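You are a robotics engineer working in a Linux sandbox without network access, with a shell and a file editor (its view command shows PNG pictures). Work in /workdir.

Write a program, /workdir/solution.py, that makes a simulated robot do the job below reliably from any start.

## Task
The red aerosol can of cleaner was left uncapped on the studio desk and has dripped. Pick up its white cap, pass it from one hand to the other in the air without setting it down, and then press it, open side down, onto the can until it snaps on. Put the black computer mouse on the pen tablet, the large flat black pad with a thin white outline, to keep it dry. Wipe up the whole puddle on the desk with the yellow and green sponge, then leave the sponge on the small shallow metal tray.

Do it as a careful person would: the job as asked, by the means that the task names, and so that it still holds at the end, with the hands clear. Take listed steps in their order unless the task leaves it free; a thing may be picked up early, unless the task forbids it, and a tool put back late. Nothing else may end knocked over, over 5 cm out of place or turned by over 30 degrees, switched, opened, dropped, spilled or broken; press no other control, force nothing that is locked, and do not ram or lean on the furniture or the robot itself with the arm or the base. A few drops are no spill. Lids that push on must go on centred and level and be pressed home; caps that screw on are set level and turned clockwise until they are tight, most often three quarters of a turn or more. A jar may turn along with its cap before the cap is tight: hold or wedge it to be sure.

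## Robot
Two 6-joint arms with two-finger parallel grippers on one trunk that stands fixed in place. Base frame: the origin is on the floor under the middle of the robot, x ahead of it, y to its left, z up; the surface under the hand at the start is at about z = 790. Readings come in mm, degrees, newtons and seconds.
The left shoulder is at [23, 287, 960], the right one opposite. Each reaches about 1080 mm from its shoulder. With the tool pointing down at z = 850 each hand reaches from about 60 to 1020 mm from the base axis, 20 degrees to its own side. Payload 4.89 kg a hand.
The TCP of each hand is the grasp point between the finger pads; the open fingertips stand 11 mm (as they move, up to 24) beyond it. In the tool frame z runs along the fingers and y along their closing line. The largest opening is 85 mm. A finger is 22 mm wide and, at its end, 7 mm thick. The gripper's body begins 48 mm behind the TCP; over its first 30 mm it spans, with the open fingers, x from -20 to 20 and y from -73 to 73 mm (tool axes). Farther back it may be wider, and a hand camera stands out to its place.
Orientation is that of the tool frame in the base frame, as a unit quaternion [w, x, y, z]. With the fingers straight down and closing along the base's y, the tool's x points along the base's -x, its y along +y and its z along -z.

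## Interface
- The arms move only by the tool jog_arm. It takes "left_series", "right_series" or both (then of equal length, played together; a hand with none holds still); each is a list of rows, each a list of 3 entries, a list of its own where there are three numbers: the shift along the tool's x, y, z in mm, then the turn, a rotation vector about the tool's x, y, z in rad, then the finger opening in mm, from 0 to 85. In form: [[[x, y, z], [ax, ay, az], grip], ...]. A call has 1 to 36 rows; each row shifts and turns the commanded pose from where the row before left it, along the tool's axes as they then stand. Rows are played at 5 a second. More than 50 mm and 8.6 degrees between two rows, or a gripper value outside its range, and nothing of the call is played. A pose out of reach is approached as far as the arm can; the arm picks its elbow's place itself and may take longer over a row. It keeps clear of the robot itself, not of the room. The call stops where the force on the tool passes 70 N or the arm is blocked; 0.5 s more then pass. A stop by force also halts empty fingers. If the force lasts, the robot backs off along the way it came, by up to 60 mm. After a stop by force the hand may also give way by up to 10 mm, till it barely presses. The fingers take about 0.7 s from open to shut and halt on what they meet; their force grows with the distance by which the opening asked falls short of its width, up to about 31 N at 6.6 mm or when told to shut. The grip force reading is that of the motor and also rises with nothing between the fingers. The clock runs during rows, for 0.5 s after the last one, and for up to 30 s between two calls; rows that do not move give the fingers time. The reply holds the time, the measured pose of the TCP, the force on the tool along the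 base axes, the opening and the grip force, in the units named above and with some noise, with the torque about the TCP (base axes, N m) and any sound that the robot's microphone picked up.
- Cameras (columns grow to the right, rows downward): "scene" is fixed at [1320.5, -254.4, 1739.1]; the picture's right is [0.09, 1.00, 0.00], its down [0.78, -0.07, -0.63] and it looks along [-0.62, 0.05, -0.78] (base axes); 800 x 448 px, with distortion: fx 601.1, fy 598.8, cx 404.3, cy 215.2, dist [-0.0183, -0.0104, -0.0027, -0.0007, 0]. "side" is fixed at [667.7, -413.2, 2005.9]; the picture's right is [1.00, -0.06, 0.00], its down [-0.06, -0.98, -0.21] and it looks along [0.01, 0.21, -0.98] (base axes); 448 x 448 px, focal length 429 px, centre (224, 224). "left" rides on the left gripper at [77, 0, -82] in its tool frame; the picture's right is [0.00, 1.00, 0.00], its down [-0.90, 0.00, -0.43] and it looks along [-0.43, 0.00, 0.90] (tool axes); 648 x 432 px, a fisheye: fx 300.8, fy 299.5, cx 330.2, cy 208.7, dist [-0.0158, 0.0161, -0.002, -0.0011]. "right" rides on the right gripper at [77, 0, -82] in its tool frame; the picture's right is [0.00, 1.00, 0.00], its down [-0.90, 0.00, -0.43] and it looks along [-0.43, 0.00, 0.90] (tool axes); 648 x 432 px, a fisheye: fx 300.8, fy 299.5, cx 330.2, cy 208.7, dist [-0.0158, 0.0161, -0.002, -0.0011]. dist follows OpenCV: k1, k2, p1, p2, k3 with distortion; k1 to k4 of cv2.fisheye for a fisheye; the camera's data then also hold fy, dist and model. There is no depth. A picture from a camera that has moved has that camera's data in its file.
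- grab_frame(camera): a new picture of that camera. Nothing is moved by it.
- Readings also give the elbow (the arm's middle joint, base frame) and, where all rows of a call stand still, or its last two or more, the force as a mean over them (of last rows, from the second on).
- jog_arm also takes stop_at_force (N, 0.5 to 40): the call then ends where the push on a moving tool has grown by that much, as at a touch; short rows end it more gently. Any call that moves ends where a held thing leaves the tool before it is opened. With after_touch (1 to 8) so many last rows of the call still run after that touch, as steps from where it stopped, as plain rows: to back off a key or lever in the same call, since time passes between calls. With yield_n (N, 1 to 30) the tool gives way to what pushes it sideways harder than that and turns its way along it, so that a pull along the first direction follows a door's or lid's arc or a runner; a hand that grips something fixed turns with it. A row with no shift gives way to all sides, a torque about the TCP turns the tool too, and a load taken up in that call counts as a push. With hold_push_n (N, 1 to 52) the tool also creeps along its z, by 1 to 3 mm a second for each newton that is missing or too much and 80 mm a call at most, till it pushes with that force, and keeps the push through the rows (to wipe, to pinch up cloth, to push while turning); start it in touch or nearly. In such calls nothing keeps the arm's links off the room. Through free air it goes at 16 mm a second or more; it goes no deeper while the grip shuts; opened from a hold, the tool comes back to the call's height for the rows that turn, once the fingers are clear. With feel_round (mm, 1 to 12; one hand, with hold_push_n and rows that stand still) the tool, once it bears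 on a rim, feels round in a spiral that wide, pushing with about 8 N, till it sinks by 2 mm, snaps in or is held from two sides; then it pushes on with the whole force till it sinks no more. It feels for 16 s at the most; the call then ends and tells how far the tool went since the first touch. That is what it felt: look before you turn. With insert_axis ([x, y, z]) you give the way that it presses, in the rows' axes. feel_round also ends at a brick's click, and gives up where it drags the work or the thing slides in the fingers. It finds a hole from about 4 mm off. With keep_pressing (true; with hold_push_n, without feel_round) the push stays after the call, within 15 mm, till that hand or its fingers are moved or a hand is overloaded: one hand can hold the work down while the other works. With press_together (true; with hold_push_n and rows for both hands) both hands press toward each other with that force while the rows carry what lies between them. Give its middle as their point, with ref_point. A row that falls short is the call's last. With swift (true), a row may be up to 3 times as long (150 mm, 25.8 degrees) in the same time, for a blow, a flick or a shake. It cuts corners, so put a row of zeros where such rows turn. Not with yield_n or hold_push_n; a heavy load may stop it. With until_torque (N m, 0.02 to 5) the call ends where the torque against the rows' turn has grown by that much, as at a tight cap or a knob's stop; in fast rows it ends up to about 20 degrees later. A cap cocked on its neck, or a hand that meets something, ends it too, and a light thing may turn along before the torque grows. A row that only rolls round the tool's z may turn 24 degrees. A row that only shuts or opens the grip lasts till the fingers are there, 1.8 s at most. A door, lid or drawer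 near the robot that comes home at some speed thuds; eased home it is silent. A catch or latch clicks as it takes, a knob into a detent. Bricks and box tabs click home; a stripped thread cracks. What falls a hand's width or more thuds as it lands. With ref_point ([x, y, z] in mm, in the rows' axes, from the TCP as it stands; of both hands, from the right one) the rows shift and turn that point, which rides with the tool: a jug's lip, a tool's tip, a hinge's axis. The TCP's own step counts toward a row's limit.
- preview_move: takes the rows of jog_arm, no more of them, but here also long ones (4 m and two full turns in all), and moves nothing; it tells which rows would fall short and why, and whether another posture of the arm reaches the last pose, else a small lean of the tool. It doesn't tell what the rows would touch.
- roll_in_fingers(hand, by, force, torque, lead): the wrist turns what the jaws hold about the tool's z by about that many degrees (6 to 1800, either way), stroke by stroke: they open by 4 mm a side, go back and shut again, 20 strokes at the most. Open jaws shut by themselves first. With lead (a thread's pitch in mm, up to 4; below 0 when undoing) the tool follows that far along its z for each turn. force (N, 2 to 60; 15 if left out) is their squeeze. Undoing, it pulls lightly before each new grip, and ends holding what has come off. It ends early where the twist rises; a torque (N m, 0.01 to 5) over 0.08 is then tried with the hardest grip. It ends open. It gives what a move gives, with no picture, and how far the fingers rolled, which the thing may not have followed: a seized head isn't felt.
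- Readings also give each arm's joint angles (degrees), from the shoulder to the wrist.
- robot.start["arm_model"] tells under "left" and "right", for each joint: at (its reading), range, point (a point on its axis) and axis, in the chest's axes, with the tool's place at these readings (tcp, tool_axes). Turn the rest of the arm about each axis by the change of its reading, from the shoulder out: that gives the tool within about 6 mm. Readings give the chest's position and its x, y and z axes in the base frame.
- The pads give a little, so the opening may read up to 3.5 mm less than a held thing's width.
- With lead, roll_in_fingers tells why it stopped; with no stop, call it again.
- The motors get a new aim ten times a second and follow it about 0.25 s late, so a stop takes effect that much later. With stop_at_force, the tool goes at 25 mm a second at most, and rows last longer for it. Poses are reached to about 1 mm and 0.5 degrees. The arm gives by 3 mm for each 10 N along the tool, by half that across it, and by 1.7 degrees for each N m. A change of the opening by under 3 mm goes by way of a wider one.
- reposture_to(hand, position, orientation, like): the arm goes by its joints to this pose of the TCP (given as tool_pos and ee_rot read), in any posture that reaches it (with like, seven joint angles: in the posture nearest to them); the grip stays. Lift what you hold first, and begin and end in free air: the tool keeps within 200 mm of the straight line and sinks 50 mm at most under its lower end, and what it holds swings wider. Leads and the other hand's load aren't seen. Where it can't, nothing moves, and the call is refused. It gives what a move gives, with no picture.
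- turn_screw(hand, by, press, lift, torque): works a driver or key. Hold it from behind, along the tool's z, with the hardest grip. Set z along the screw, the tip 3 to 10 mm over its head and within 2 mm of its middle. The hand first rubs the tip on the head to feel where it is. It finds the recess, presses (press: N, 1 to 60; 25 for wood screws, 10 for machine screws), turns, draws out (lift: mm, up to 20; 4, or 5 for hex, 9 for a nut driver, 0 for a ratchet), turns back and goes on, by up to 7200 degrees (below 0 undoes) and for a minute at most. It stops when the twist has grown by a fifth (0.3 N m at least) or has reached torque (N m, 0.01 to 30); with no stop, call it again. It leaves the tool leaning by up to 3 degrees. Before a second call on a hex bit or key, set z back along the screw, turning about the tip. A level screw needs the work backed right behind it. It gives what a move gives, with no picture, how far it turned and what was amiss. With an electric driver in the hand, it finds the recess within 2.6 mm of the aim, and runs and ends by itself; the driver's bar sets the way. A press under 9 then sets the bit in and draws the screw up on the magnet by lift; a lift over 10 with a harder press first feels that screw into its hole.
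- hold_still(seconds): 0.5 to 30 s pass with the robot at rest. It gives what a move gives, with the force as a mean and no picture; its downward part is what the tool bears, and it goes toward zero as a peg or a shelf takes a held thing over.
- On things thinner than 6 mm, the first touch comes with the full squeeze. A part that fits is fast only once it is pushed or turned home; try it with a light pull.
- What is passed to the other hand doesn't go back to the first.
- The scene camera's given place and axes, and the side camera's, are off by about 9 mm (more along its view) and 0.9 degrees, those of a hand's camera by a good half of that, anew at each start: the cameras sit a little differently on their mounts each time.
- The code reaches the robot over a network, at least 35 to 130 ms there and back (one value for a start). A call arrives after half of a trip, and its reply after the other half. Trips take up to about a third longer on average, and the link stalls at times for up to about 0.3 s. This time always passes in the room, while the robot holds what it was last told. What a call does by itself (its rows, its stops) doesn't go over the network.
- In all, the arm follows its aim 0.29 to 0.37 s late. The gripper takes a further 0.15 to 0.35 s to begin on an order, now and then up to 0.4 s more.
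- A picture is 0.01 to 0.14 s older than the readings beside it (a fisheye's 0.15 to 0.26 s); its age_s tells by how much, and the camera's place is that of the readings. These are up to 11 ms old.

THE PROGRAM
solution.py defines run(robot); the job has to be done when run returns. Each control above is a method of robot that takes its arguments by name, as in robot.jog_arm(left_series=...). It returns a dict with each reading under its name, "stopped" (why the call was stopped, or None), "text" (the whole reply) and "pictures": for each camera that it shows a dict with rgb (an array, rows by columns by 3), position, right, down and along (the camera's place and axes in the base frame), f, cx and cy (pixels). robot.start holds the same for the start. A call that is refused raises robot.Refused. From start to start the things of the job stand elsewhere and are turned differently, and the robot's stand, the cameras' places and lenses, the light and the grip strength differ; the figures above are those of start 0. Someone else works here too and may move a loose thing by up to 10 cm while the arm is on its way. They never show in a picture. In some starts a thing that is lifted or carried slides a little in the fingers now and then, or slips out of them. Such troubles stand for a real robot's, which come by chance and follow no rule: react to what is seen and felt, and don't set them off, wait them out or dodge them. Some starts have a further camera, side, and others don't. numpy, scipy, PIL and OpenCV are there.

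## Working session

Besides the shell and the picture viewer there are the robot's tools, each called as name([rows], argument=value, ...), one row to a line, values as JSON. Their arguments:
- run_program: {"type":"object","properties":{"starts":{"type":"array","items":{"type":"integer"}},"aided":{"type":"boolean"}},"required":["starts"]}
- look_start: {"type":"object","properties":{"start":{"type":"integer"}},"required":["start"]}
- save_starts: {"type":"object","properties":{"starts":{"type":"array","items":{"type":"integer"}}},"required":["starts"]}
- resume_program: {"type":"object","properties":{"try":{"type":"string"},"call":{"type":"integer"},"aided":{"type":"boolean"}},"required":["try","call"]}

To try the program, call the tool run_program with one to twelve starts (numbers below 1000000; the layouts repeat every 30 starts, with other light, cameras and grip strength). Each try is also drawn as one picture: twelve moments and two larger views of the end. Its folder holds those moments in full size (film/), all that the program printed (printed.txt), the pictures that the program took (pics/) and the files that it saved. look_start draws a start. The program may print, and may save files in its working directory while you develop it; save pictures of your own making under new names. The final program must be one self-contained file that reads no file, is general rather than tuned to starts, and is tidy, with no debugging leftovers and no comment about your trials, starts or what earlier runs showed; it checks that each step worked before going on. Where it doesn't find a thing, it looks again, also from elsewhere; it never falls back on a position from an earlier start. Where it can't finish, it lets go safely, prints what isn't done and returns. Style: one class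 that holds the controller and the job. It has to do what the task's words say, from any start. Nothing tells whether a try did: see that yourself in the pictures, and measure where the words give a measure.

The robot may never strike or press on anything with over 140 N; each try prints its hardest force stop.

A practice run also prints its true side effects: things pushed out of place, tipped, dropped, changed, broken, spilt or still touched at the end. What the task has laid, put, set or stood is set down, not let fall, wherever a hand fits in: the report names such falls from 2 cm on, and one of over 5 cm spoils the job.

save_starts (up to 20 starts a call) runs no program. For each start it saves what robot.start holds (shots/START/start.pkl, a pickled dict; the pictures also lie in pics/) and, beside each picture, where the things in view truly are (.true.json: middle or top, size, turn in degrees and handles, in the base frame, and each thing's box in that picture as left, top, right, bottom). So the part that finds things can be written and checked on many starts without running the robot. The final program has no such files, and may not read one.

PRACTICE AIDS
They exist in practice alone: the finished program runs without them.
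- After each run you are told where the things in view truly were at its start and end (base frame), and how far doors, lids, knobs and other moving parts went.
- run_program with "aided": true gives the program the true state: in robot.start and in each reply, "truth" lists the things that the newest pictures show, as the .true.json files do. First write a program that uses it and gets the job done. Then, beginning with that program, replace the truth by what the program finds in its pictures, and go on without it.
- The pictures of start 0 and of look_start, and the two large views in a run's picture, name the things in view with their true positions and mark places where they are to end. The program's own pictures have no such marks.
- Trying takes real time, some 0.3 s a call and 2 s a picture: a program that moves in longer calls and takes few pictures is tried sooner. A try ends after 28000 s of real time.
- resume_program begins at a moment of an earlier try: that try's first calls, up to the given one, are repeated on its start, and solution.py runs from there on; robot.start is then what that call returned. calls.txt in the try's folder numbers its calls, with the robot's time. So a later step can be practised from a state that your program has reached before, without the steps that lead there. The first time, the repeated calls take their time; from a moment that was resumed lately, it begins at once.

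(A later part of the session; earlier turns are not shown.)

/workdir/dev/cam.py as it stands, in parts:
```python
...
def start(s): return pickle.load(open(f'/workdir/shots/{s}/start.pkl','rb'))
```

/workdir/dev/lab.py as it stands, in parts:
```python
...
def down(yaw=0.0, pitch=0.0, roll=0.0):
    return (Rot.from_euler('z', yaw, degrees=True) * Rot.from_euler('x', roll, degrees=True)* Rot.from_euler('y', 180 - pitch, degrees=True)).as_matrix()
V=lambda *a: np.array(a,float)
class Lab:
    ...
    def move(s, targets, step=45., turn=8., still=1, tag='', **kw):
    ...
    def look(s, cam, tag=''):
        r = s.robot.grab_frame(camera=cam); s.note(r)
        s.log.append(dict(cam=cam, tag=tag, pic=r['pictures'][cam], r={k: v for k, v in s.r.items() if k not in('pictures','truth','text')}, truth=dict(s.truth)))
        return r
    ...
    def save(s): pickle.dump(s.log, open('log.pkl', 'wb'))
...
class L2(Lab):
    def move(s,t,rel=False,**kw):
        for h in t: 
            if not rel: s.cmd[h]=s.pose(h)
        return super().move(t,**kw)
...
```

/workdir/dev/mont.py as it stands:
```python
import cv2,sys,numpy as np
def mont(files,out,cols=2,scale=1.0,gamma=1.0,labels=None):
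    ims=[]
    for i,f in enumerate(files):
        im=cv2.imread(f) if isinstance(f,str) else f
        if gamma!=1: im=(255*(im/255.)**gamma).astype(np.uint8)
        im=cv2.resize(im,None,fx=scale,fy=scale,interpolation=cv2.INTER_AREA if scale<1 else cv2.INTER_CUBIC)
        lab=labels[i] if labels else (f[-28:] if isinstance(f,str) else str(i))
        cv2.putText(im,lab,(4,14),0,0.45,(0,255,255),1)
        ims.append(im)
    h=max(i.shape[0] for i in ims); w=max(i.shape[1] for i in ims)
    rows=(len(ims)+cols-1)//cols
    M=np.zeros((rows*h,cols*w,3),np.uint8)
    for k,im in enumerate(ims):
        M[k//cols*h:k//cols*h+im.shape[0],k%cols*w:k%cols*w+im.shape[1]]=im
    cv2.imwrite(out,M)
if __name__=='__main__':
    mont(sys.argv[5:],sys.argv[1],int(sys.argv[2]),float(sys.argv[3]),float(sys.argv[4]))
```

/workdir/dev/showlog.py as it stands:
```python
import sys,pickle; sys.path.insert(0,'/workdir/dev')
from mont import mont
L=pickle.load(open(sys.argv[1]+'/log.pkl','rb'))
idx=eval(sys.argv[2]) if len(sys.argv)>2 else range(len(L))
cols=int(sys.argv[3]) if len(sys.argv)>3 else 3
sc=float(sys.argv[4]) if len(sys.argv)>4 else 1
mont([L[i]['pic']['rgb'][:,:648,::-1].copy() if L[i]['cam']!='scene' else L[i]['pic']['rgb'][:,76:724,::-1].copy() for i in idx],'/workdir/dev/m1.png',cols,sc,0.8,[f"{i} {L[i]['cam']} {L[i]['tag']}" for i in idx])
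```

View /workdir/dev/m1.png

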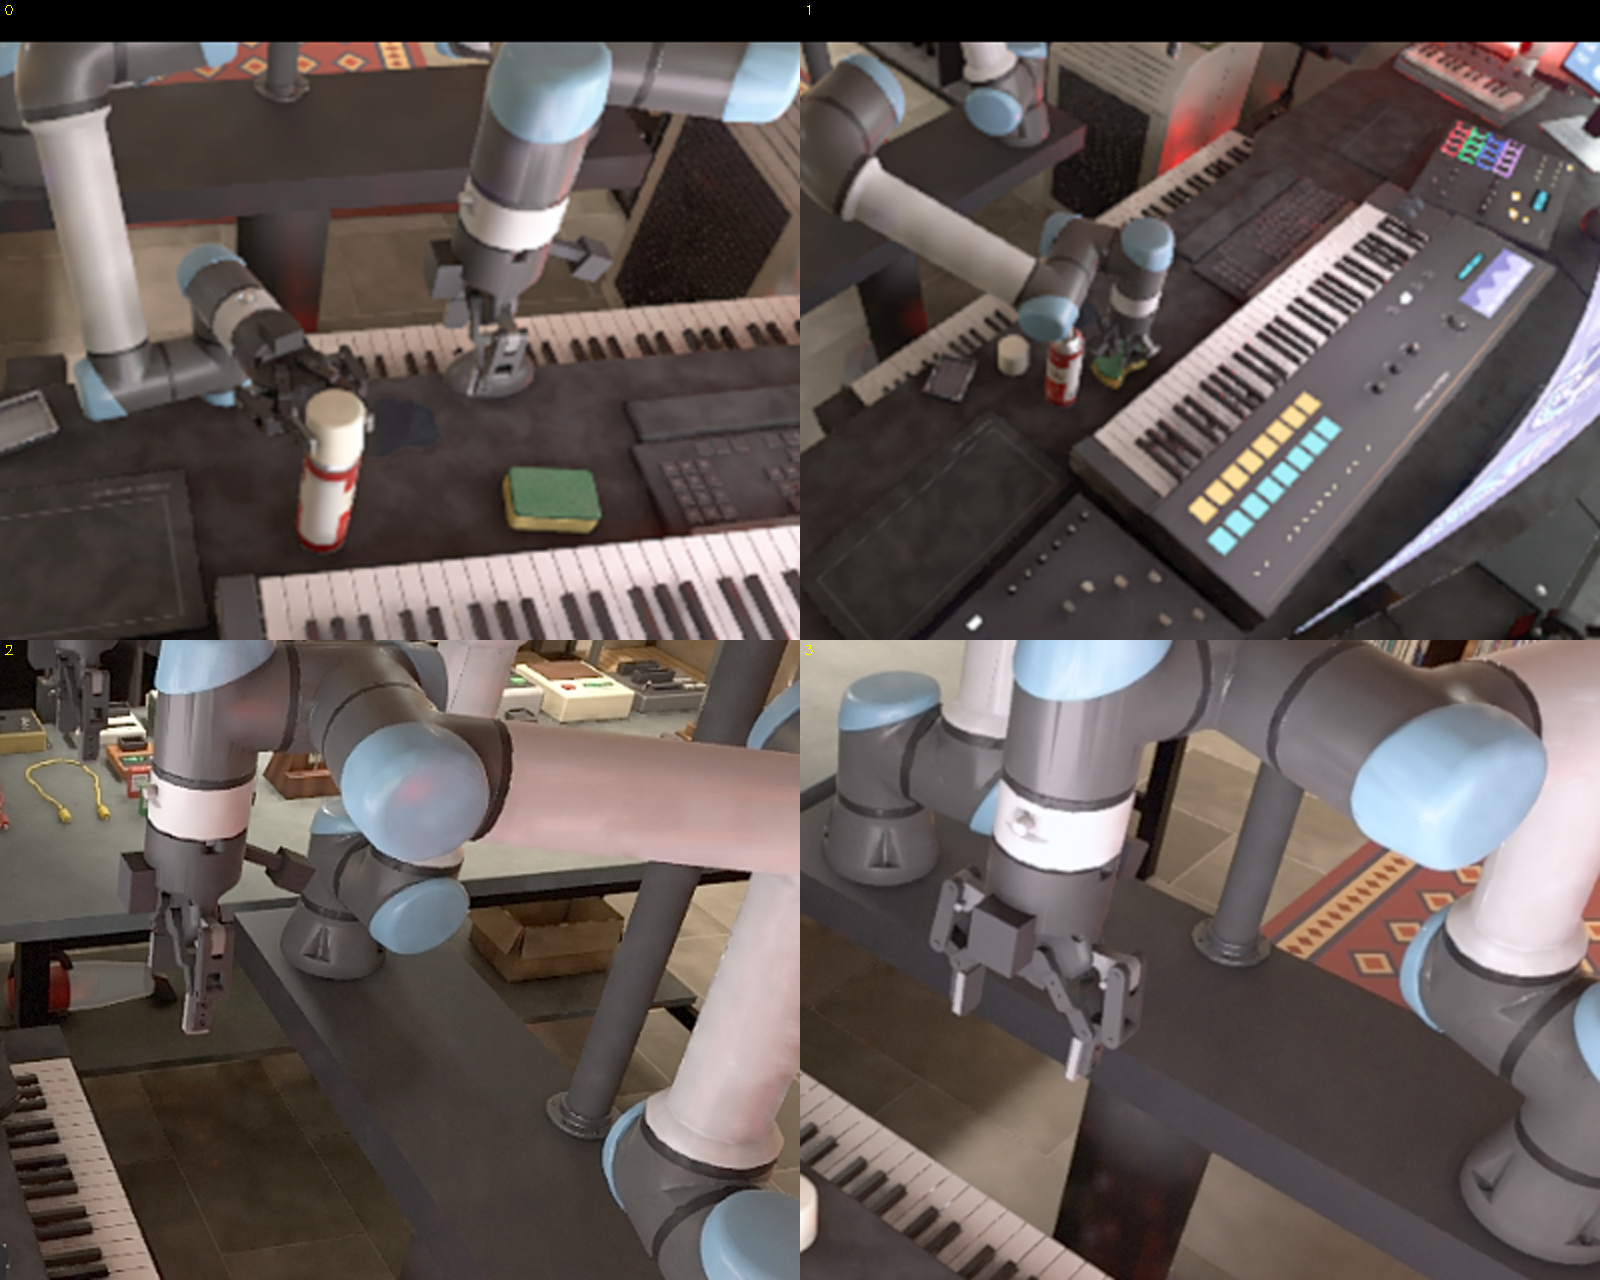

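```bash
cd /workdir; cat > solution.py <<'E'
import sys,io,contextlib; sys.path.insert(0,'/workdir/dev')
from lab import *
def run(robot):
  with contextlib.redirect_stdout(open('out.txt','w')):
    j=L2(robot)
    for c in('left','right'): j.log.append(dict(cam=c,tag='start',pic=robot.start['pictures'][c],r={k:v for k,v in robot.start.items() if k not in('pictures','truth','text')},truth=dict(j.truth)))
    for L,R in (((640,300,1100,50,-20),(640,-250,1100,50,-20)),((680,160,1080,0,-25),(680,-400,1080,0,-25)),((640,50,1100,-50,-20),(640,-560,1100,-50,-20))):
        j.move({'left':(V(*L[:3]),down(*L[3:])),'right':(V(*R[:3]),down(*R[3:]))},still=2)
        j.look('left','survey'); j.look('right','survey')
    j.save()
E
```

```text
(no output)
```

run_program(starts=[5,9,26,22], aided=true)

```text
start 5: the program ran to its end; ended at 11 s after 9 calls; force stops 0; side effects: bench sponge was laid on the spill, not wiped over it; picture: runs/008_start5/film.png
truly, at the start (base frame, mm): lid middle [630.0, -80.0, 816.0], turned -90.0 degrees; oven cleaner can middle [732.0, -87.0, 887.0], turned -82.0 degrees; computer mouse middle [651.0, 238.0, 811.0], turned -84.0 degrees; pen tablet middle [790.0, -390.0, 794.0], turned -87.0 degrees; bench sponge middle [801.0, 92.0, 806.0]; parts tray middle [612.0, -363.0, 797.0], turned -105.0 degrees; stage piano f sharp seven key middle [527.0, -227.0, 736.0], turned to -0.0 degrees (shut 0.0, open 3.0); stage piano g sharp seven key middle [527.0, -253.0, 736.0], turned to -0.0 degrees (shut 0.0, open 3.0); stage piano d sharp seven key middle [527.0, -184.0, 736.0], turned to -0.0 degrees (shut 0.0, open 3.0); stage piano a sharp seven key middle [527.0, -279.0, 736.0], turned to -0.0 degrees (shut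 0.0, open 3.0); stage piano c sharp seven key middle [527.0, -156.0, 736.0], turned to -0.0 degrees (shut 0.0, open 3.0); stage piano f seven key middle [490.0, -215.0, 728.0], turned to -0.0 degrees (shut 0.0, open 3.0); stage piano g seven key middle [489.0, -240.0, 728.0], turned to -0.0 degrees (shut 0.0, open 3.0); stage piano e seven key middle [491.0, -196.0, 728.0], turned to -0.0 degrees (shut 0.0, open 3.0); stage piano a seven key middle [489.0, -266.0, 728.0], turned to -0.0 degrees (shut 0.0, open 3.0); stage piano d seven key middle [492.0, -170.0, 728.0], turned to -0.0 degrees (shut 0.0, open 3.0)
truly, at the end (base frame, mm): lid middle [630.0, -80.0, 816.0], turned -90.0 degrees; oven cleaner can middle [732.0, -87.0, 887.0], turned -82.0 degrees; computer mouse middle [651.0, 238.0, 811.0], turned -84.0 degrees; pen tablet middle [790.0, -390.0, 794.0], turned -87.0 degrees; bench sponge middle [801.0, 92.0, 806.0]; parts tray middle [612.0, -363.0, 797.0], turned -105.0 degrees; workstation c six key middle [929.0, 61.0, 854.0], turned to -0.0 degrees (shut 0.0, open 3.0); workstation b five key middle [928.0, 80.0, 854.0], turned to -0.0 degrees (shut 0.0, open 3.0); workstation d six key middle [929.0, 36.0, 854.0], turned to -0.0 degrees (shut 0.0, open 3.0); stage piano a sharp five key middle [527.0, 51.0, 736.0], turned to -0.0 degrees (shut 0.0, open 3.0); workstation e six key middle [929.0, 10.0, 854.0], turned to -0.0 degrees (shut 0.0, open 3.0); workstation a five key middle [927.0, 105.0, 854.0], turned to -0.0 degrees (shut 0.0, open 3.0); stage piano g sharp five key middle [527.0, 77.0, 736.0], turned to -0.0 degrees (shut 0.0, open 3.0); workstation f six key middle [928.0, -9.0, 854.0], turned to -0.0 degrees (shut 0.0, open 3.0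); stage piano c sharp six key middle [527.0, 9.0, 736.0], turned to -0.0 degrees (shut 0.0, open 3.0); stage piano f sharp five key middle [527.0, 104.0, 736.0], turned to -0.0 degrees (shut 0.0, open 3.0)
truly, parts that move: stage piano f sharp seven key turns from 0 (shut) to 3 (open) degrees: -0 at the start, -0 to -0 on the way, -0 at the end; stage piano g sharp seven key turns from 0 (shut) to 3 (open) degrees: -0 at the start, -0 to -0 on the way, -0 at the end; stage piano d sharp seven key turns from 0 (shut) to 3 (open) degrees: -0 at the start, -0 to -0 on the way, -0 at the end; stage piano a sharp seven key turns from 0 (shut) to 3 (open) degrees: -0 at the start, -0 to -0 on the way, -0 at the end; stage piano c sharp seven key turns from 0 (shut) to 3 (open) degrees: -0 at the start, -0 to -0 on the way, -0 at the end; stage piano f seven key turns from 0 (shut) to 3 (open) degrees: -0 at the start, -0 to -0 on the way, -0 at the end; stage piano g seven key turns from 0 (shut) to 3 (open) degrees: -0 at the start, -0 to -0 on the way, -0 at the end; stage piano e seven key turns from 0 (shut) to 3 (open) degrees: -0 at the start, -0 to -0 on the way, -0 at the end

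start 9: the program ran to its end; ended at 10 s after 9 calls; force stops 0; side effects: bench sponge was laid on the spill, not wiped over it; picture: runs/008_start9/film.png
truly, at the start (base frame, mm): lid middle [580.0, -80.0, 816.0], turned -90.0 degrees; oven cleaner can middle [705.0, -54.0, 887.0], turned -31.0 degrees; computer mouse middle [582.0, 209.0, 811.0], turned 74.0 degrees; pen tablet middle [625.0, -555.0, 794.0], turned 107.0 degrees; bench sponge middle [726.0, 211.0, 806.0]; parts tray middle [549.0, -184.0, 797.0], turned -53.0 degrees; stage piano g sharp seven key middle [477.0, -253.0, 736.0], turned to -0.0 degrees (shut 0.0, open 3.0); stage piano f sharp seven key middle [477.0, -227.0, 736.0], turned to -0.0 degrees (shut 0.0, open 3.0); stage piano a sharp seven key middle [477.0, -279.0, 736.0], turned to -0.0 degrees (shut 0.0, open 3.0); stage piano d sharp seven key middle [477.0, -184.0, 736.0], turned to -0.0 degrees (shut 0.0, open 3.0); stage piano c sharp seven key middle [477.0, -156.0, 736.0], turned to -0.0 degrees (shut 0.0, open 3.0); stage piano g seven key middle [439.0, -240.0, 728.0], turned to -0.0 degrees (shut 0.0, open 3.0); stage piano a seven key middle [439.0, -266.0, 728.0], turned to -0.0 degrees (shut 0.0, open 3.0); stage piano f seven key middle [440.0, -215.0, 728.0], turned to -0.0 degrees (shut 0.0, open 3.0); stage piano b seven key middle [440.0, -291.0, 728.0], turned to -0.0 degrees (shut 0.0, open 3.0); stage piano e seven key middle [441.0, -196.0, 728.0], turned to -0.0 degrees (shut 0.0, open 3.0)
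truly, at the end (base frame, mm): lid middle [580.0, -80.0, 816.0], turned -90.0 degrees; oven cleaner can middle [705.0, -54.0, 887.0], turned -31.0 degrees; computer mouse middle [582.0, 209.0, 811.0], turned 74.0 degrees; pen tablet middle [625.0, -555.0, 794.0], turned 107.0 degrees; bench sponge middle [726.0, 211.0, 806.0]; parts tray middle [549.0, -184.0, 797.0], turned -53.0 degrees; workstation c six key middle [879.0, 61.0, 854.0], turned to -0.0 degrees (shut 0.0, open 3.0); workstation d six key middle [879.0, 36.0, 854.0], turned to -0.0 degrees (shut 0.0, open 3.0); workstation b five key middle [878.0, 80.0, 854.0], turned to -0.0 degrees (shut 0.0, open 3.0); workstation e six key middle [879.0, 10.0, 854.0], turned to -0.0 degrees (shut 0.0, open 3.0); workstation a five key middle [877.0, 105.0, 854.0], turned to -0.0 degrees (shut 0.0, open 3.0); workstation f six key middle [878.0, -9.0, 854.0], turned to -0.0 degrees (shut 0.0, open 3.0); workstation g five key middle [877.0, 130.0, 854.0], turned to -0.0 degrees (shut 0.0, open 3.0); workstation g six key middle [877.0, -34.0, 854.0], turned to -0.0 degrees (shut 0.0, open 3.0); workstation f five key middle [878.0, 155.0, 854.0], turned to -0.0 degrees (shut 0.0, open 3.0); workstation a six key middle [877.0, -59.0, 854.0], turned to -0.0 degrees (shut 0.0, open 3.0)
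truly, parts that move: stage piano g sharp seven key turns from 0 (shut) to 3 (open) degrees: -0 at the start, -0 to -0 on the way, -0 at the end; stage piano f sharp seven key turns from 0 (shut) to 3 (open) degrees: -0 at the start, -0 to -0 on the way, -0 at the end; stage piano a sharp seven key turns from 0 (shut) to 3 (open) degrees: -0 at the start, -0 to -0 on the way, -0 at the end; stage piano d sharp seven key turns from 0 (shut) to 3 (open) degrees: -0 at the start, -0 to -0 on the way, -0 at the end; stage piano c sharp seven key turns from 0 (shut) to 3 (open) degrees: -0 at the start, -0 to -0 on the way, -0 at the end; stage piano g seven key turns from 0 (shut) to 3 (open) degrees: -0 at the start, -0 to -0 on the way, -0 at the end; stage piano a seven key turns from 0 (shut) to 3 (open) degrees: -0 at the start, -0 to -0 on the way, -0 at the end; stage piano f seven key turns from 0 (shut) to 3 (open) degrees: -0 at the start, -0 to -0 on the way, -0 at the end

start 26: the program ran to its end; ended at 10 s after 9 calls; force stops 0; side effects: bench sponge was laid on the spill, not wiped over it; picture: runs/008_start26/film.png
truly, at the start (base frame, mm): lid middle [580.0, -80.0, 816.0], turned -90.0 degrees; oven cleaner can middle [682.0, 114.0, 887.0], turned -87.0 degrees; computer mouse middle [710.0, 274.0, 811.0], turned -71.0 degrees; pen tablet middle [740.0, -390.0, 794.0], turned -87.0 degrees; bench sponge middle [755.0, 16.0, 806.0]; parts tray middle [557.0, -320.0, 797.0], turned 15.0 degrees
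truly, at the end (base frame, mm): lid middle [580.0, -80.0, 816.0], turned -90.0 degrees; oven cleaner can middle [682.0, 114.0, 887.0], turned -87.0 degrees; computer mouse middle [710.0, 274.0, 811.0], turned -71.0 degrees; pen tablet middle [740.0, -390.0, 794.0], turned -87.0 degrees; bench sponge middle [755.0, 16.0, 806.0]; parts tray middle [557.0, -320.0, 797.0], turned 15.0 degrees; workstation c six key middle [879.0, 61.0, 854.0], turned to -0.0 degrees (shut 0.0, open 3.0); workstation d six key middle [879.0, 36.0, 854.0], turned to -0.0 degrees (shut 0.0, open 3.0); workstation b five key middle [878.0, 80.0, 854.0], turned to -0.0 degrees (shut 0.0, open 3.0); workstation e six key middle [879.0, 10.0, 854.0], turned to -0.0 degrees (shut 0.0, open 3.0); workstation a five key middle [877.0, 105.0, 854.0], turned to -0.0 degrees (shut 0.0, open 3.0); workstation f six key middle [878.0, -9.0, 854.0], turned to -0.0 degrees (shut 0.0, open 3.0); workstation g five key middle [877.0, 130.0, 854.0], turned to -0.0 degrees (shut 0.0, open 3.0); workstation g six key middle [877.0, -34.0, 854.0], turned to -0.0 degrees (shut 0.0, open 3.0); workstation f five key middle [878.0, 155.0, 854.0], turned to -0.0 degrees (shut 0.0, open 3.0); workstation a six key middle [877.0, -59.0, 854.0], turned to -0.0 degrees (shut 0.0, open 3.0)
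truly, parts that move: workstation g four key turns from 0 (shut) to 3 (open) degrees: -0 at the start, -0 to -0 on the way, -0 at the end; workstation f four key turns from 0 (shut) to 3 (open) degrees: -0 at the start, -0 to -0 on the way, -0 at the end; workstation a four key turns from 0 (shut) to 3 (open) degrees: -0 at the start, -0 to -0 on the way, -0 at the end; workstation e four key turns from 0 (shut) to 3 (open) degrees: -0 at the start, -0 to -0 on the way, -0 at the end; workstation b four key turns from 0 (shut) to 3 (open) degrees: -0 at the start, -0 to -0 on the way, -0 at the end; workstation d four key turns from 0 (shut) to 3 (open) degrees: -0 at the start, -0 to -0 on the way, -0 at the end; workstation c five key turns from 0 (shut) to 3 (open) degrees: -0 at the start, -0 to -0 on the way, -0 at the end; workstation c four key turns from 0 (shut) to 3 (open) degrees: -0 at the start, -0 to -0 on the way, -0 at the end

start 22: the program ran to its end; ended at 10 s after 9 calls; force stops 0; side effects: bench sponge was laid on the spill, not wiped over it; picture: runs/008_start22/film.png
truly, at the start (base frame, mm): lid middle [580.0, -80.0, 816.0], turned -90.0 degrees; oven cleaner can middle [657.0, -107.0, 887.0], turned -171.0 degrees; computer mouse middle [535.0, 264.0, 811.0], turned 150.0 degrees; pen tablet middle [740.0, -390.0, 794.0], turned -87.0 degrees; bench sponge middle [710.0, 16.0, 806.0]; parts tray middle [500.0, -385.0, 797.0], turned -81.0 degrees
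truly, at the end (base frame, mm): lid middle [580.0, -80.0, 816.0], turned -90.0 degrees; oven cleaner can middle [657.0, -107.0, 887.0], turned -171.0 degrees; computer mouse middle [535.0, 264.0, 811.0], turned 150.0 degrees; pen tablet middle [740.0, -390.0, 794.0], turned -87.0 degrees; bench sponge middle [710.0, 16.0, 806.0]; parts tray middle [500.0, -385.0, 797.0], turned -81.0 degrees; workstation c six key middle [879.0, 61.0, 854.0], turned to -0.0 degrees (shut 0.0, open 3.0); workstation b five key middle [878.0, 80.0, 854.0], turned to -0.0 degrees (shut 0.0, open 3.0); workstation d six key middle [879.0, 36.0, 854.0], turned to -0.0 degrees (shut 0.0, open 3.0); workstation e six key middle [879.0, 10.0, 854.0], turned to -0.0 degrees (shut 0.0, open 3.0); workstation a five key middle [877.0, 105.0, 854.0], turned to -0.0 degrees (shut 0.0, open 3.0); workstation f six key middle [878.0, -9.0, 854.0], turned to -0.0 degrees (shut 0.0, open 3.0); workstation g five key middle [877.0, 130.0, 854.0], turned to -0.0 degrees (shut 0.0, open 3.0); workstation g six key middle [877.0, -34.0, 854.0], turned to -0.0 degrees (shut 0.0, open 3.0); workstation f five key middle [878.0, 155.0, 854.0], turned to -0.0 degrees (shut 0.0, open 3.0); workstation a six key middle [877.0, -59.0, 854.0], turned to -0.0 degrees (shut 0.0, open 3.0)
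truly, parts that move: workstation g four key turns from 0 (shut) to 3 (open) degrees: -0 at the start, -0 to -0 on the way, -0 at the end; workstation f four key turns from 0 (shut) to 3 (open) degrees: -0 at the start, -0 to -0 on the way, -0 at the end; workstation a four key turns from 0 (shut) to 3 (open) degrees: -0 at the start, -0 to -0 on the way, -0 at the end; workstation e four key turns from 0 (shut) to 3 (open) degrees: -0 at the start, -0 to -0 on the way, -0 at the end; workstation b four key turns from 0 (shut) to 3 (open) degrees: -0 at the start, -0 to -0 on the way, -0 at the end; workstation d four key turns from 0 (shut) to 3 (open) degrees: -0 at the start, -0 to -0 on the way, -0 at the end; workstation c five key turns from 0 (shut) to 3 (open) degrees: -0 at the start, -0 to -0 on the way, -0 at the end; workstation c four key turns from 0 (shut) to 3 (open) degrees: -0 at the start, -0 to -0 on the way, -0 at the end
```

```bash
cd /workdir; cut -c1-200 runs/008_start5/out.txt;  python3 dev/showlog.py runs/008_start5 "[2,4,6,3,5,7]" 3 1
```

```text
 left p [ 640.4  300.6 1099.9] err [ 0.4  0.6 -0.1] [ 0.11 -0.13 -0.04] F [-0.1, -0.3, 0.3] T [0.02, 0.01, -0.03] open 85.4 0.0 J [-7.1, 18.2, 0.0, 73.4, 76.8, 76.6, 41.1] None t 3.4 {}
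 right p [ 639.7 -249.7 1100.3] err [-0.3  0.3  0.3] [-0.16  0.12 -0.15] F [-0.6, 0.1, 0.1] T [0.01, 0.01, 0.0] open 85.0 0.1 J [8.8, 24.1, 0.0, 65.0, 73.6, 103.1, -39.3] None t 3.4 {}
 left p [ 679.2  159.6 1079.8] err [-0.8 -0.4 -0.2] [-0.09  0.41  0.14] F [-0.4, -0.1, 0.3] T [-0.01, -0.02, -0.02] open 85.4 0.1 J [9.7, 40.9, 0.0, 40.4, 56.2, 85.7, 8.9] None t 6.9 {}
 right p [ 680.9 -399.8 1079.6] err [ 0.9  0.2 -0.4] [ 0.25 -0.04  0.06] F [0.1, 0.8, 0.0] T [0.02, 0.01, -0.08] open 85.0 0.0 J [-9.2, 32.4, 0.0, 54.3, 62.2, 93.6, -8.5] None t 6.9 {}
 left p [ 640.    50.  1100.1] err [0.  0.  0.1] [ 0.01 -0.19  0.12] F [0.2, 0.5, 0.1] T [-0.03, -0.05, -0.02] open 85.4 0.0 J [24.4, 40.3, 0.0, 38.6, 61.0, 98.6, -24.1] None t 10.4 {}
 right p [ 640.2 -560.4 1099.7] err [ 0.2 -0.4 -0.3] [-0.35 -0.17  0.22] F [0.2, -0.3, -1.0] T [-0.04, -0.01, 0.0] open 85.0 0.1 J [-29.4, 22.8, 0.0, 66.1, 70.3, 83.3, 19.3] None t 10.4 {}
```

View /workdir/dev/m1.png

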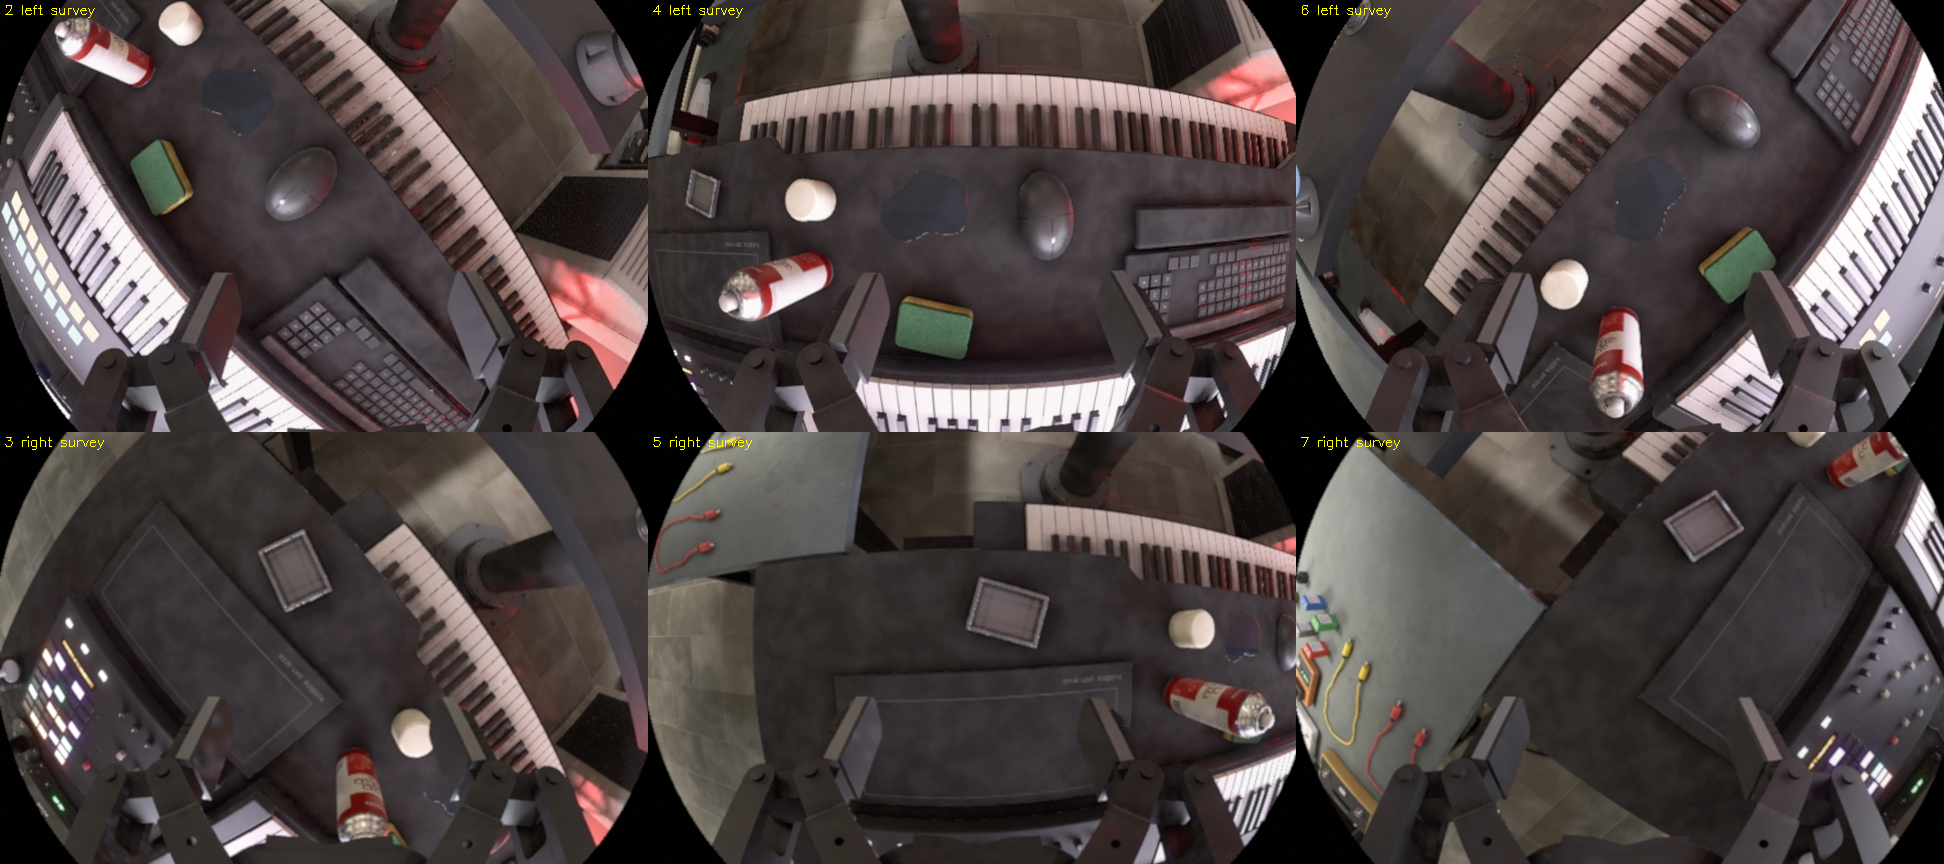

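```bash
cd /workdir; ls; ls dev; cat dev/lab.py; cat dev/cam.py dev/summ.py dev/mont.py dev/showlog.py dev/pp.sh
```

```text
dev
pics
runs
shots
solution.py
start0
__pycache__
cam.py
lab.py
m1.png
m2.png
mont.py
pp.sh
showlog.py
summ.py
import numpy as np, pickle, time, os, sys
from scipy.spatial.transform import Rotation as Rot
np.set_printoptions(suppress=True, precision=2, linewidth=200)
def down(yaw=0.0, pitch=0.0, roll=0.0):
    return (Rot.from_euler('z', yaw, degrees=True) * Rot.from_euler('x', roll, degrees=True)* Rot.from_euler('y', 180 - pitch, degrees=True)).as_matrix()
V=lambda *a: np.array(a,float)
class Lab:
    def __init__(s, robot):
        s.robot = robot; s.r = robot.start; s.log = []
        s.grip = {h: min(85., s.r[h+'_opening']) if s.r[h+'_gripper_force']<5 else 0. for h in ('left','right')}
        s.truth = {}
        s.note(s.r)
        s.cmd = {h: s.pose(h) for h in ('left','right')}
    def note(s, r):
        if 'left_tool_pos' in r: s.r = r
        for t in r.get('truth') or []:
            if 'key' not in t['name']: s.truth[t['name']] = t
    def pose(s, h):
        q = s.r[h + '_ee_rot']
        return np.array(s.r[h + '_tool_pos'], float), Rot.from_quat([q[1], q[2], q[3], q[0]]).as_matrix()
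    def report(s,h,r,tag=''):
        p,R=s.cmd[h]; p1,R1=s.pose(h)
        extra={k:v for k,v in r.items() if not k.startswith(('left','right','chest')) and k not in('text','truth','pictures','time','stopped')}
        print(tag,h,'p',p1,'err', p1 - p, np.degrees(Rot.from_matrix(R1@R.T).as_rotvec()), 'F', r[h + '_force'],'T',r[h+'_torque'],'open',r[h+'_opening'],r[h+'_gripper_force'], 'J', r[h+'_joint angles'], r['stopped'], 't', r['time'],extra)
    def move(s, targets, step=45., turn=8., still=1, tag='', **kw):
        n = 1
        for h, (p, R) in targets.items():
            p0, R0 = s.cmd[h]
            n = max(n, 1.5*np.linalg.norm(p - p0) / step, 1.5*np.degrees(Rot.from_matrix(R0.T @ R).magnitude()) / turn)
        n = int(np.ceil(n))
        u=np.linspace(0,1,n+1); du=np.r_[np.diff(u*u*(3-2*u)),np.zeros(still)]
        rows = {}
        for h, (p, R) in targets.items():
            p0, R0 = s.cmd[h]; rv = Rot.from_matrix(R0.T @ R).as_rotvec()
            rr = []; Rc = R0
            for d in du:
                rr.append([(Rc.T @ (np.array(p) - p0) *d).tolist(), (rv*d).tolist(), s.grip[h]])
                Rc = Rc @ Rot.from_rotvec(rv*d).as_matrix()
            rows[h + '_series'] = rr
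            s.cmd[h]=(np.array(p,float),R)
        for i in range(0, len(du), 36):
            r = s.robot.jog_arm(**{k: v[i:i + 36] for k, v in rows.items()}, **kw); s.note(r)
        for h in targets:
            s.report(h,r,tag)
            if r['stopped'] or 'hold_push_n' in kw: s.cmd[h]=s.pose(h)
        return r
    def shift(s,h,d,**kw):
        return s.move({h:(s.cmd[h][0]+V(*d),s.cmd[h][1])},**kw)
    def fingers(s,h,g,n=2):
        s.grip[h]=g
        r=s.robot.jog_arm(**{h+'_series':[[[0,0,0],[0,0,0],g]]*n}); s.note(r); s.report(h,r,'grip')
        return r
    def show(s,*names):
        for n in names:
            t=s.truth[n]; print('    ',n,{k:v for k,v in t.items() if k not in('name','box')})
    def look(s, cam, tag=''):
        r = s.robot.grab_frame(camera=cam); s.note(r)
        s.log.append(dict(cam=cam, tag=tag, pic=r['pictures'][cam], r={k: v for k, v in s.r.items() if k not in('pictures','truth','text')}, truth=dict(s.truth)))
        return r
    def c(s,n,z=None):
        p=V(*s.truth[n]['centre'])
        if z is not None: p[2]=z
        return p
    def save(s): pickle.dump(s.log, open('log.pkl', 'wb'))
CAN='oven cleaner can'; M='computer mouse'; S='bench sponge'; T='parts tray'; TAB='pen tablet'
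class L2(Lab):
    def move(s,t,rel=False,**kw):
        for h in t: 
            if not rel: s.cmd[h]=s.pose(h)
        return super().move(t,**kw)
    def shift(s,h,d,**kw):
        return s.move({h:(s.cmd[h][0]+V(*d),s.cmd[h][1])},rel=True,**kw)
def near(yaw,ref,period=180): return ref+(yaw-ref+period/2)%period-period/2
import numpy as np, cv2, pickle
def project(pic,P):
    A=np.array([pic['right'],pic['down'],pic['along']],float)
    c=(np.asarray(P,float)-pic['position'])@A.T
    r=np.hypot(c[...,0],c[...,1])+1e-9
    if pic.get('model')=='fisheye':
        t=np.arctan2(r,c[...,2]); k=pic['dist']; t2=t*t
        s=t*(1+t2*(k[0]+t2*(k[1]+t2*(k[2]+t2*k[3]))))/r
    else:
        s=1/c[...,2]
        if 'dist' in pic:
            k=pic['dist']; r2=(r*s)**2; s=s*(1+k[0]*r2+k[1]*r2*r2)
    return np.stack([pic['cx']+pic['f']*s*c[...,0],pic['cy']+pic.get('fy',pic['f'])*s*c[...,1]],-1)
def ortho(pic,x0,x1,y0,y1,z,res):
    X,Y=np.meshgrid(np.arange(x0,x1,res),np.arange(y0,y1,res),indexing='ij')
    uv=project(pic,np.stack([X,Y,np.full_like(X,z,dtype=float)],-1)).astype(np.float32)
    return cv2.remap(pic['rgb'],uv[...,0],uv[...,1],cv2.INTER_LINEAR)
def start(s): return pickle.load(open(f'/workdir/shots/{s}/start.pkl','rb'))
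import json,pickle,glob,os
import numpy as np
def truth(s):
    T={}
    for f in glob.glob(f'shots/{s}/pics/*.true.json'):
        for t in json.load(open(f))['things']:
            if 'piano' in t['name']: continue
            T[t['name']]=t
    return T
if __name__=='__main__':
  for s in sorted(int(x) for x in os.listdir('shots')):
    T=truth(s); st=pickle.load(open(f'shots/{s}/start.pkl','rb'))
    print(s,list(st['pictures']),st['left_tool_pos'],st['right_tool_pos'],st['pictures']['scene']['position'])
    for n,t in T.items():
        print('    ',n,t['centre'],t.get('size'),t.get('yaw'),t.get('tilt'),t.get('foot_top_z'),t.get('corners',''))
import cv2,sys,numpy as np
def mont(files,out,cols=2,scale=1.0,gamma=1.0,labels=None):
    ims=[]
    for i,f in enumerate(files):
        im=cv2.imread(f) if isinstance(f,str) else f
        if gamma!=1: im=(255*(im/255.)**gamma).astype(np.uint8)
        im=cv2.resize(im,None,fx=scale,fy=scale,interpolation=cv2.INTER_AREA if scale<1 else cv2.INTER_CUBIC)
        lab=labels[i] if labels else (f[-28:] if isinstance(f,str) else str(i))
        cv2.putText(im,lab,(4,14),0,0.45,(0,255,255),1)
        ims.append(im)
    h=max(i.shape[0] for i in ims); w=max(i.shape[1] for i in ims)
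    rows=(len(ims)+cols-1)//cols
    M=np.zeros((rows*h,cols*w,3),np.uint8)
    for k,im in enumerate(ims):
        M[k//cols*h:k//cols*h+im.shape[0],k%cols*w:k%cols*w+im.shape[1]]=im
    cv2.imwrite(out,M)
if __name__=='__main__':
    mont(sys.argv[5:],sys.argv[1],int(sys.argv[2]),float(sys.argv[3]),float(sys.argv[4]))
import sys,pickle; sys.path.insert(0,'/workdir/dev')
from mont import mont
L=pickle.load(open(sys.argv[1]+'/log.pkl','rb'))
idx=eval(sys.argv[2]) if len(sys.argv)>2 else range(len(L))
cols=int(sys.argv[3]) if len(sys.argv)>3 else 3
sc=float(sys.argv[4]) if len(sys.argv)>4 else 1
mont([L[i]['pic']['rgb'][:,:648,::-1].copy() if L[i]['cam']!='scene' else L[i]['pic']['rgb'][:,76:724,::-1].copy() for i in idx],'/workdir/dev/m1.png',cols,sc,0.8,[f"{i} {L[i]['cam']} {L[i]['tag']}" for i in idx])
sed -e "s/'size': [^]]*], //" -e "s/J \[[^]]*\]//" -e "s/err \[[^]]*\] \[[^]]*\]//" -e "s/T \[[^]]*\]//" -e "s/, 'foot.*//" -e "s/; the commanded.*\(t [0-9.]*\) {[^}]*\(heard[^}]*\)}/ \2/" -e "s/; the commanded.*//" -e "s/the force on the tool changed by as much as was asked/touch/" -e "s/{'centre'://" -e "s/oven cleaner //" $1/printed.txt | awk '/^     /{printf "%s",$0;next}{printf "\n%s",$0}' | tr -s ' '
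```

```bash
cd /workdir; cat solution.py; ls runs; ls runs/008_start5; ls shots/0 shots/0/pics
```

```text
import sys,io,contextlib; sys.path.insert(0,'/workdir/dev')
from lab import *
def run(robot):
  with contextlib.redirect_stdout(open('out.txt','w')):
    j=L2(robot)
    for c in('left','right'): j.log.append(dict(cam=c,tag='start',pic=robot.start['pictures'][c],r={k:v for k,v in robot.start.items() if k not in('pictures','truth','text')},truth=dict(j.truth)))
    for L,R in (((640,300,1100,50,-20),(640,-250,1100,50,-20)),((680,160,1080,0,-25),(680,-400,1080,0,-25)),((640,50,1100,-50,-20),(640,-560,1100,-50,-20))):
        j.move({'left':(V(*L[:3]),down(*L[3:])),'right':(V(*R[:3]),down(*R[3:]))},still=2)
        j.look('left','survey'); j.look('right','survey')
    j.save()
003_start0
004_start0
005_start7
006_start2
006_start7
007_start0
008_start22
008_start26
008_start5
008_start9
calls.txt
film
film.png
log.pkl
out.txt
pics
printed.txt
solution.py
shots/0:
pics
start.pkl

shots/0/pics:
000_left.json
000_left.png
000_left.true.json
000_right.json
000_right.png
000_right.true.json
000_scene.json
000_scene.png
000_scene.true.json
000_side.json
000_side.png
000_side.true.json
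```

```bash
cd /workdir; python dev/showlog.py runs/008_start9 "[0,1,2,3,4,5,6,7]" 2 1.0
```

```text
(no output)
```

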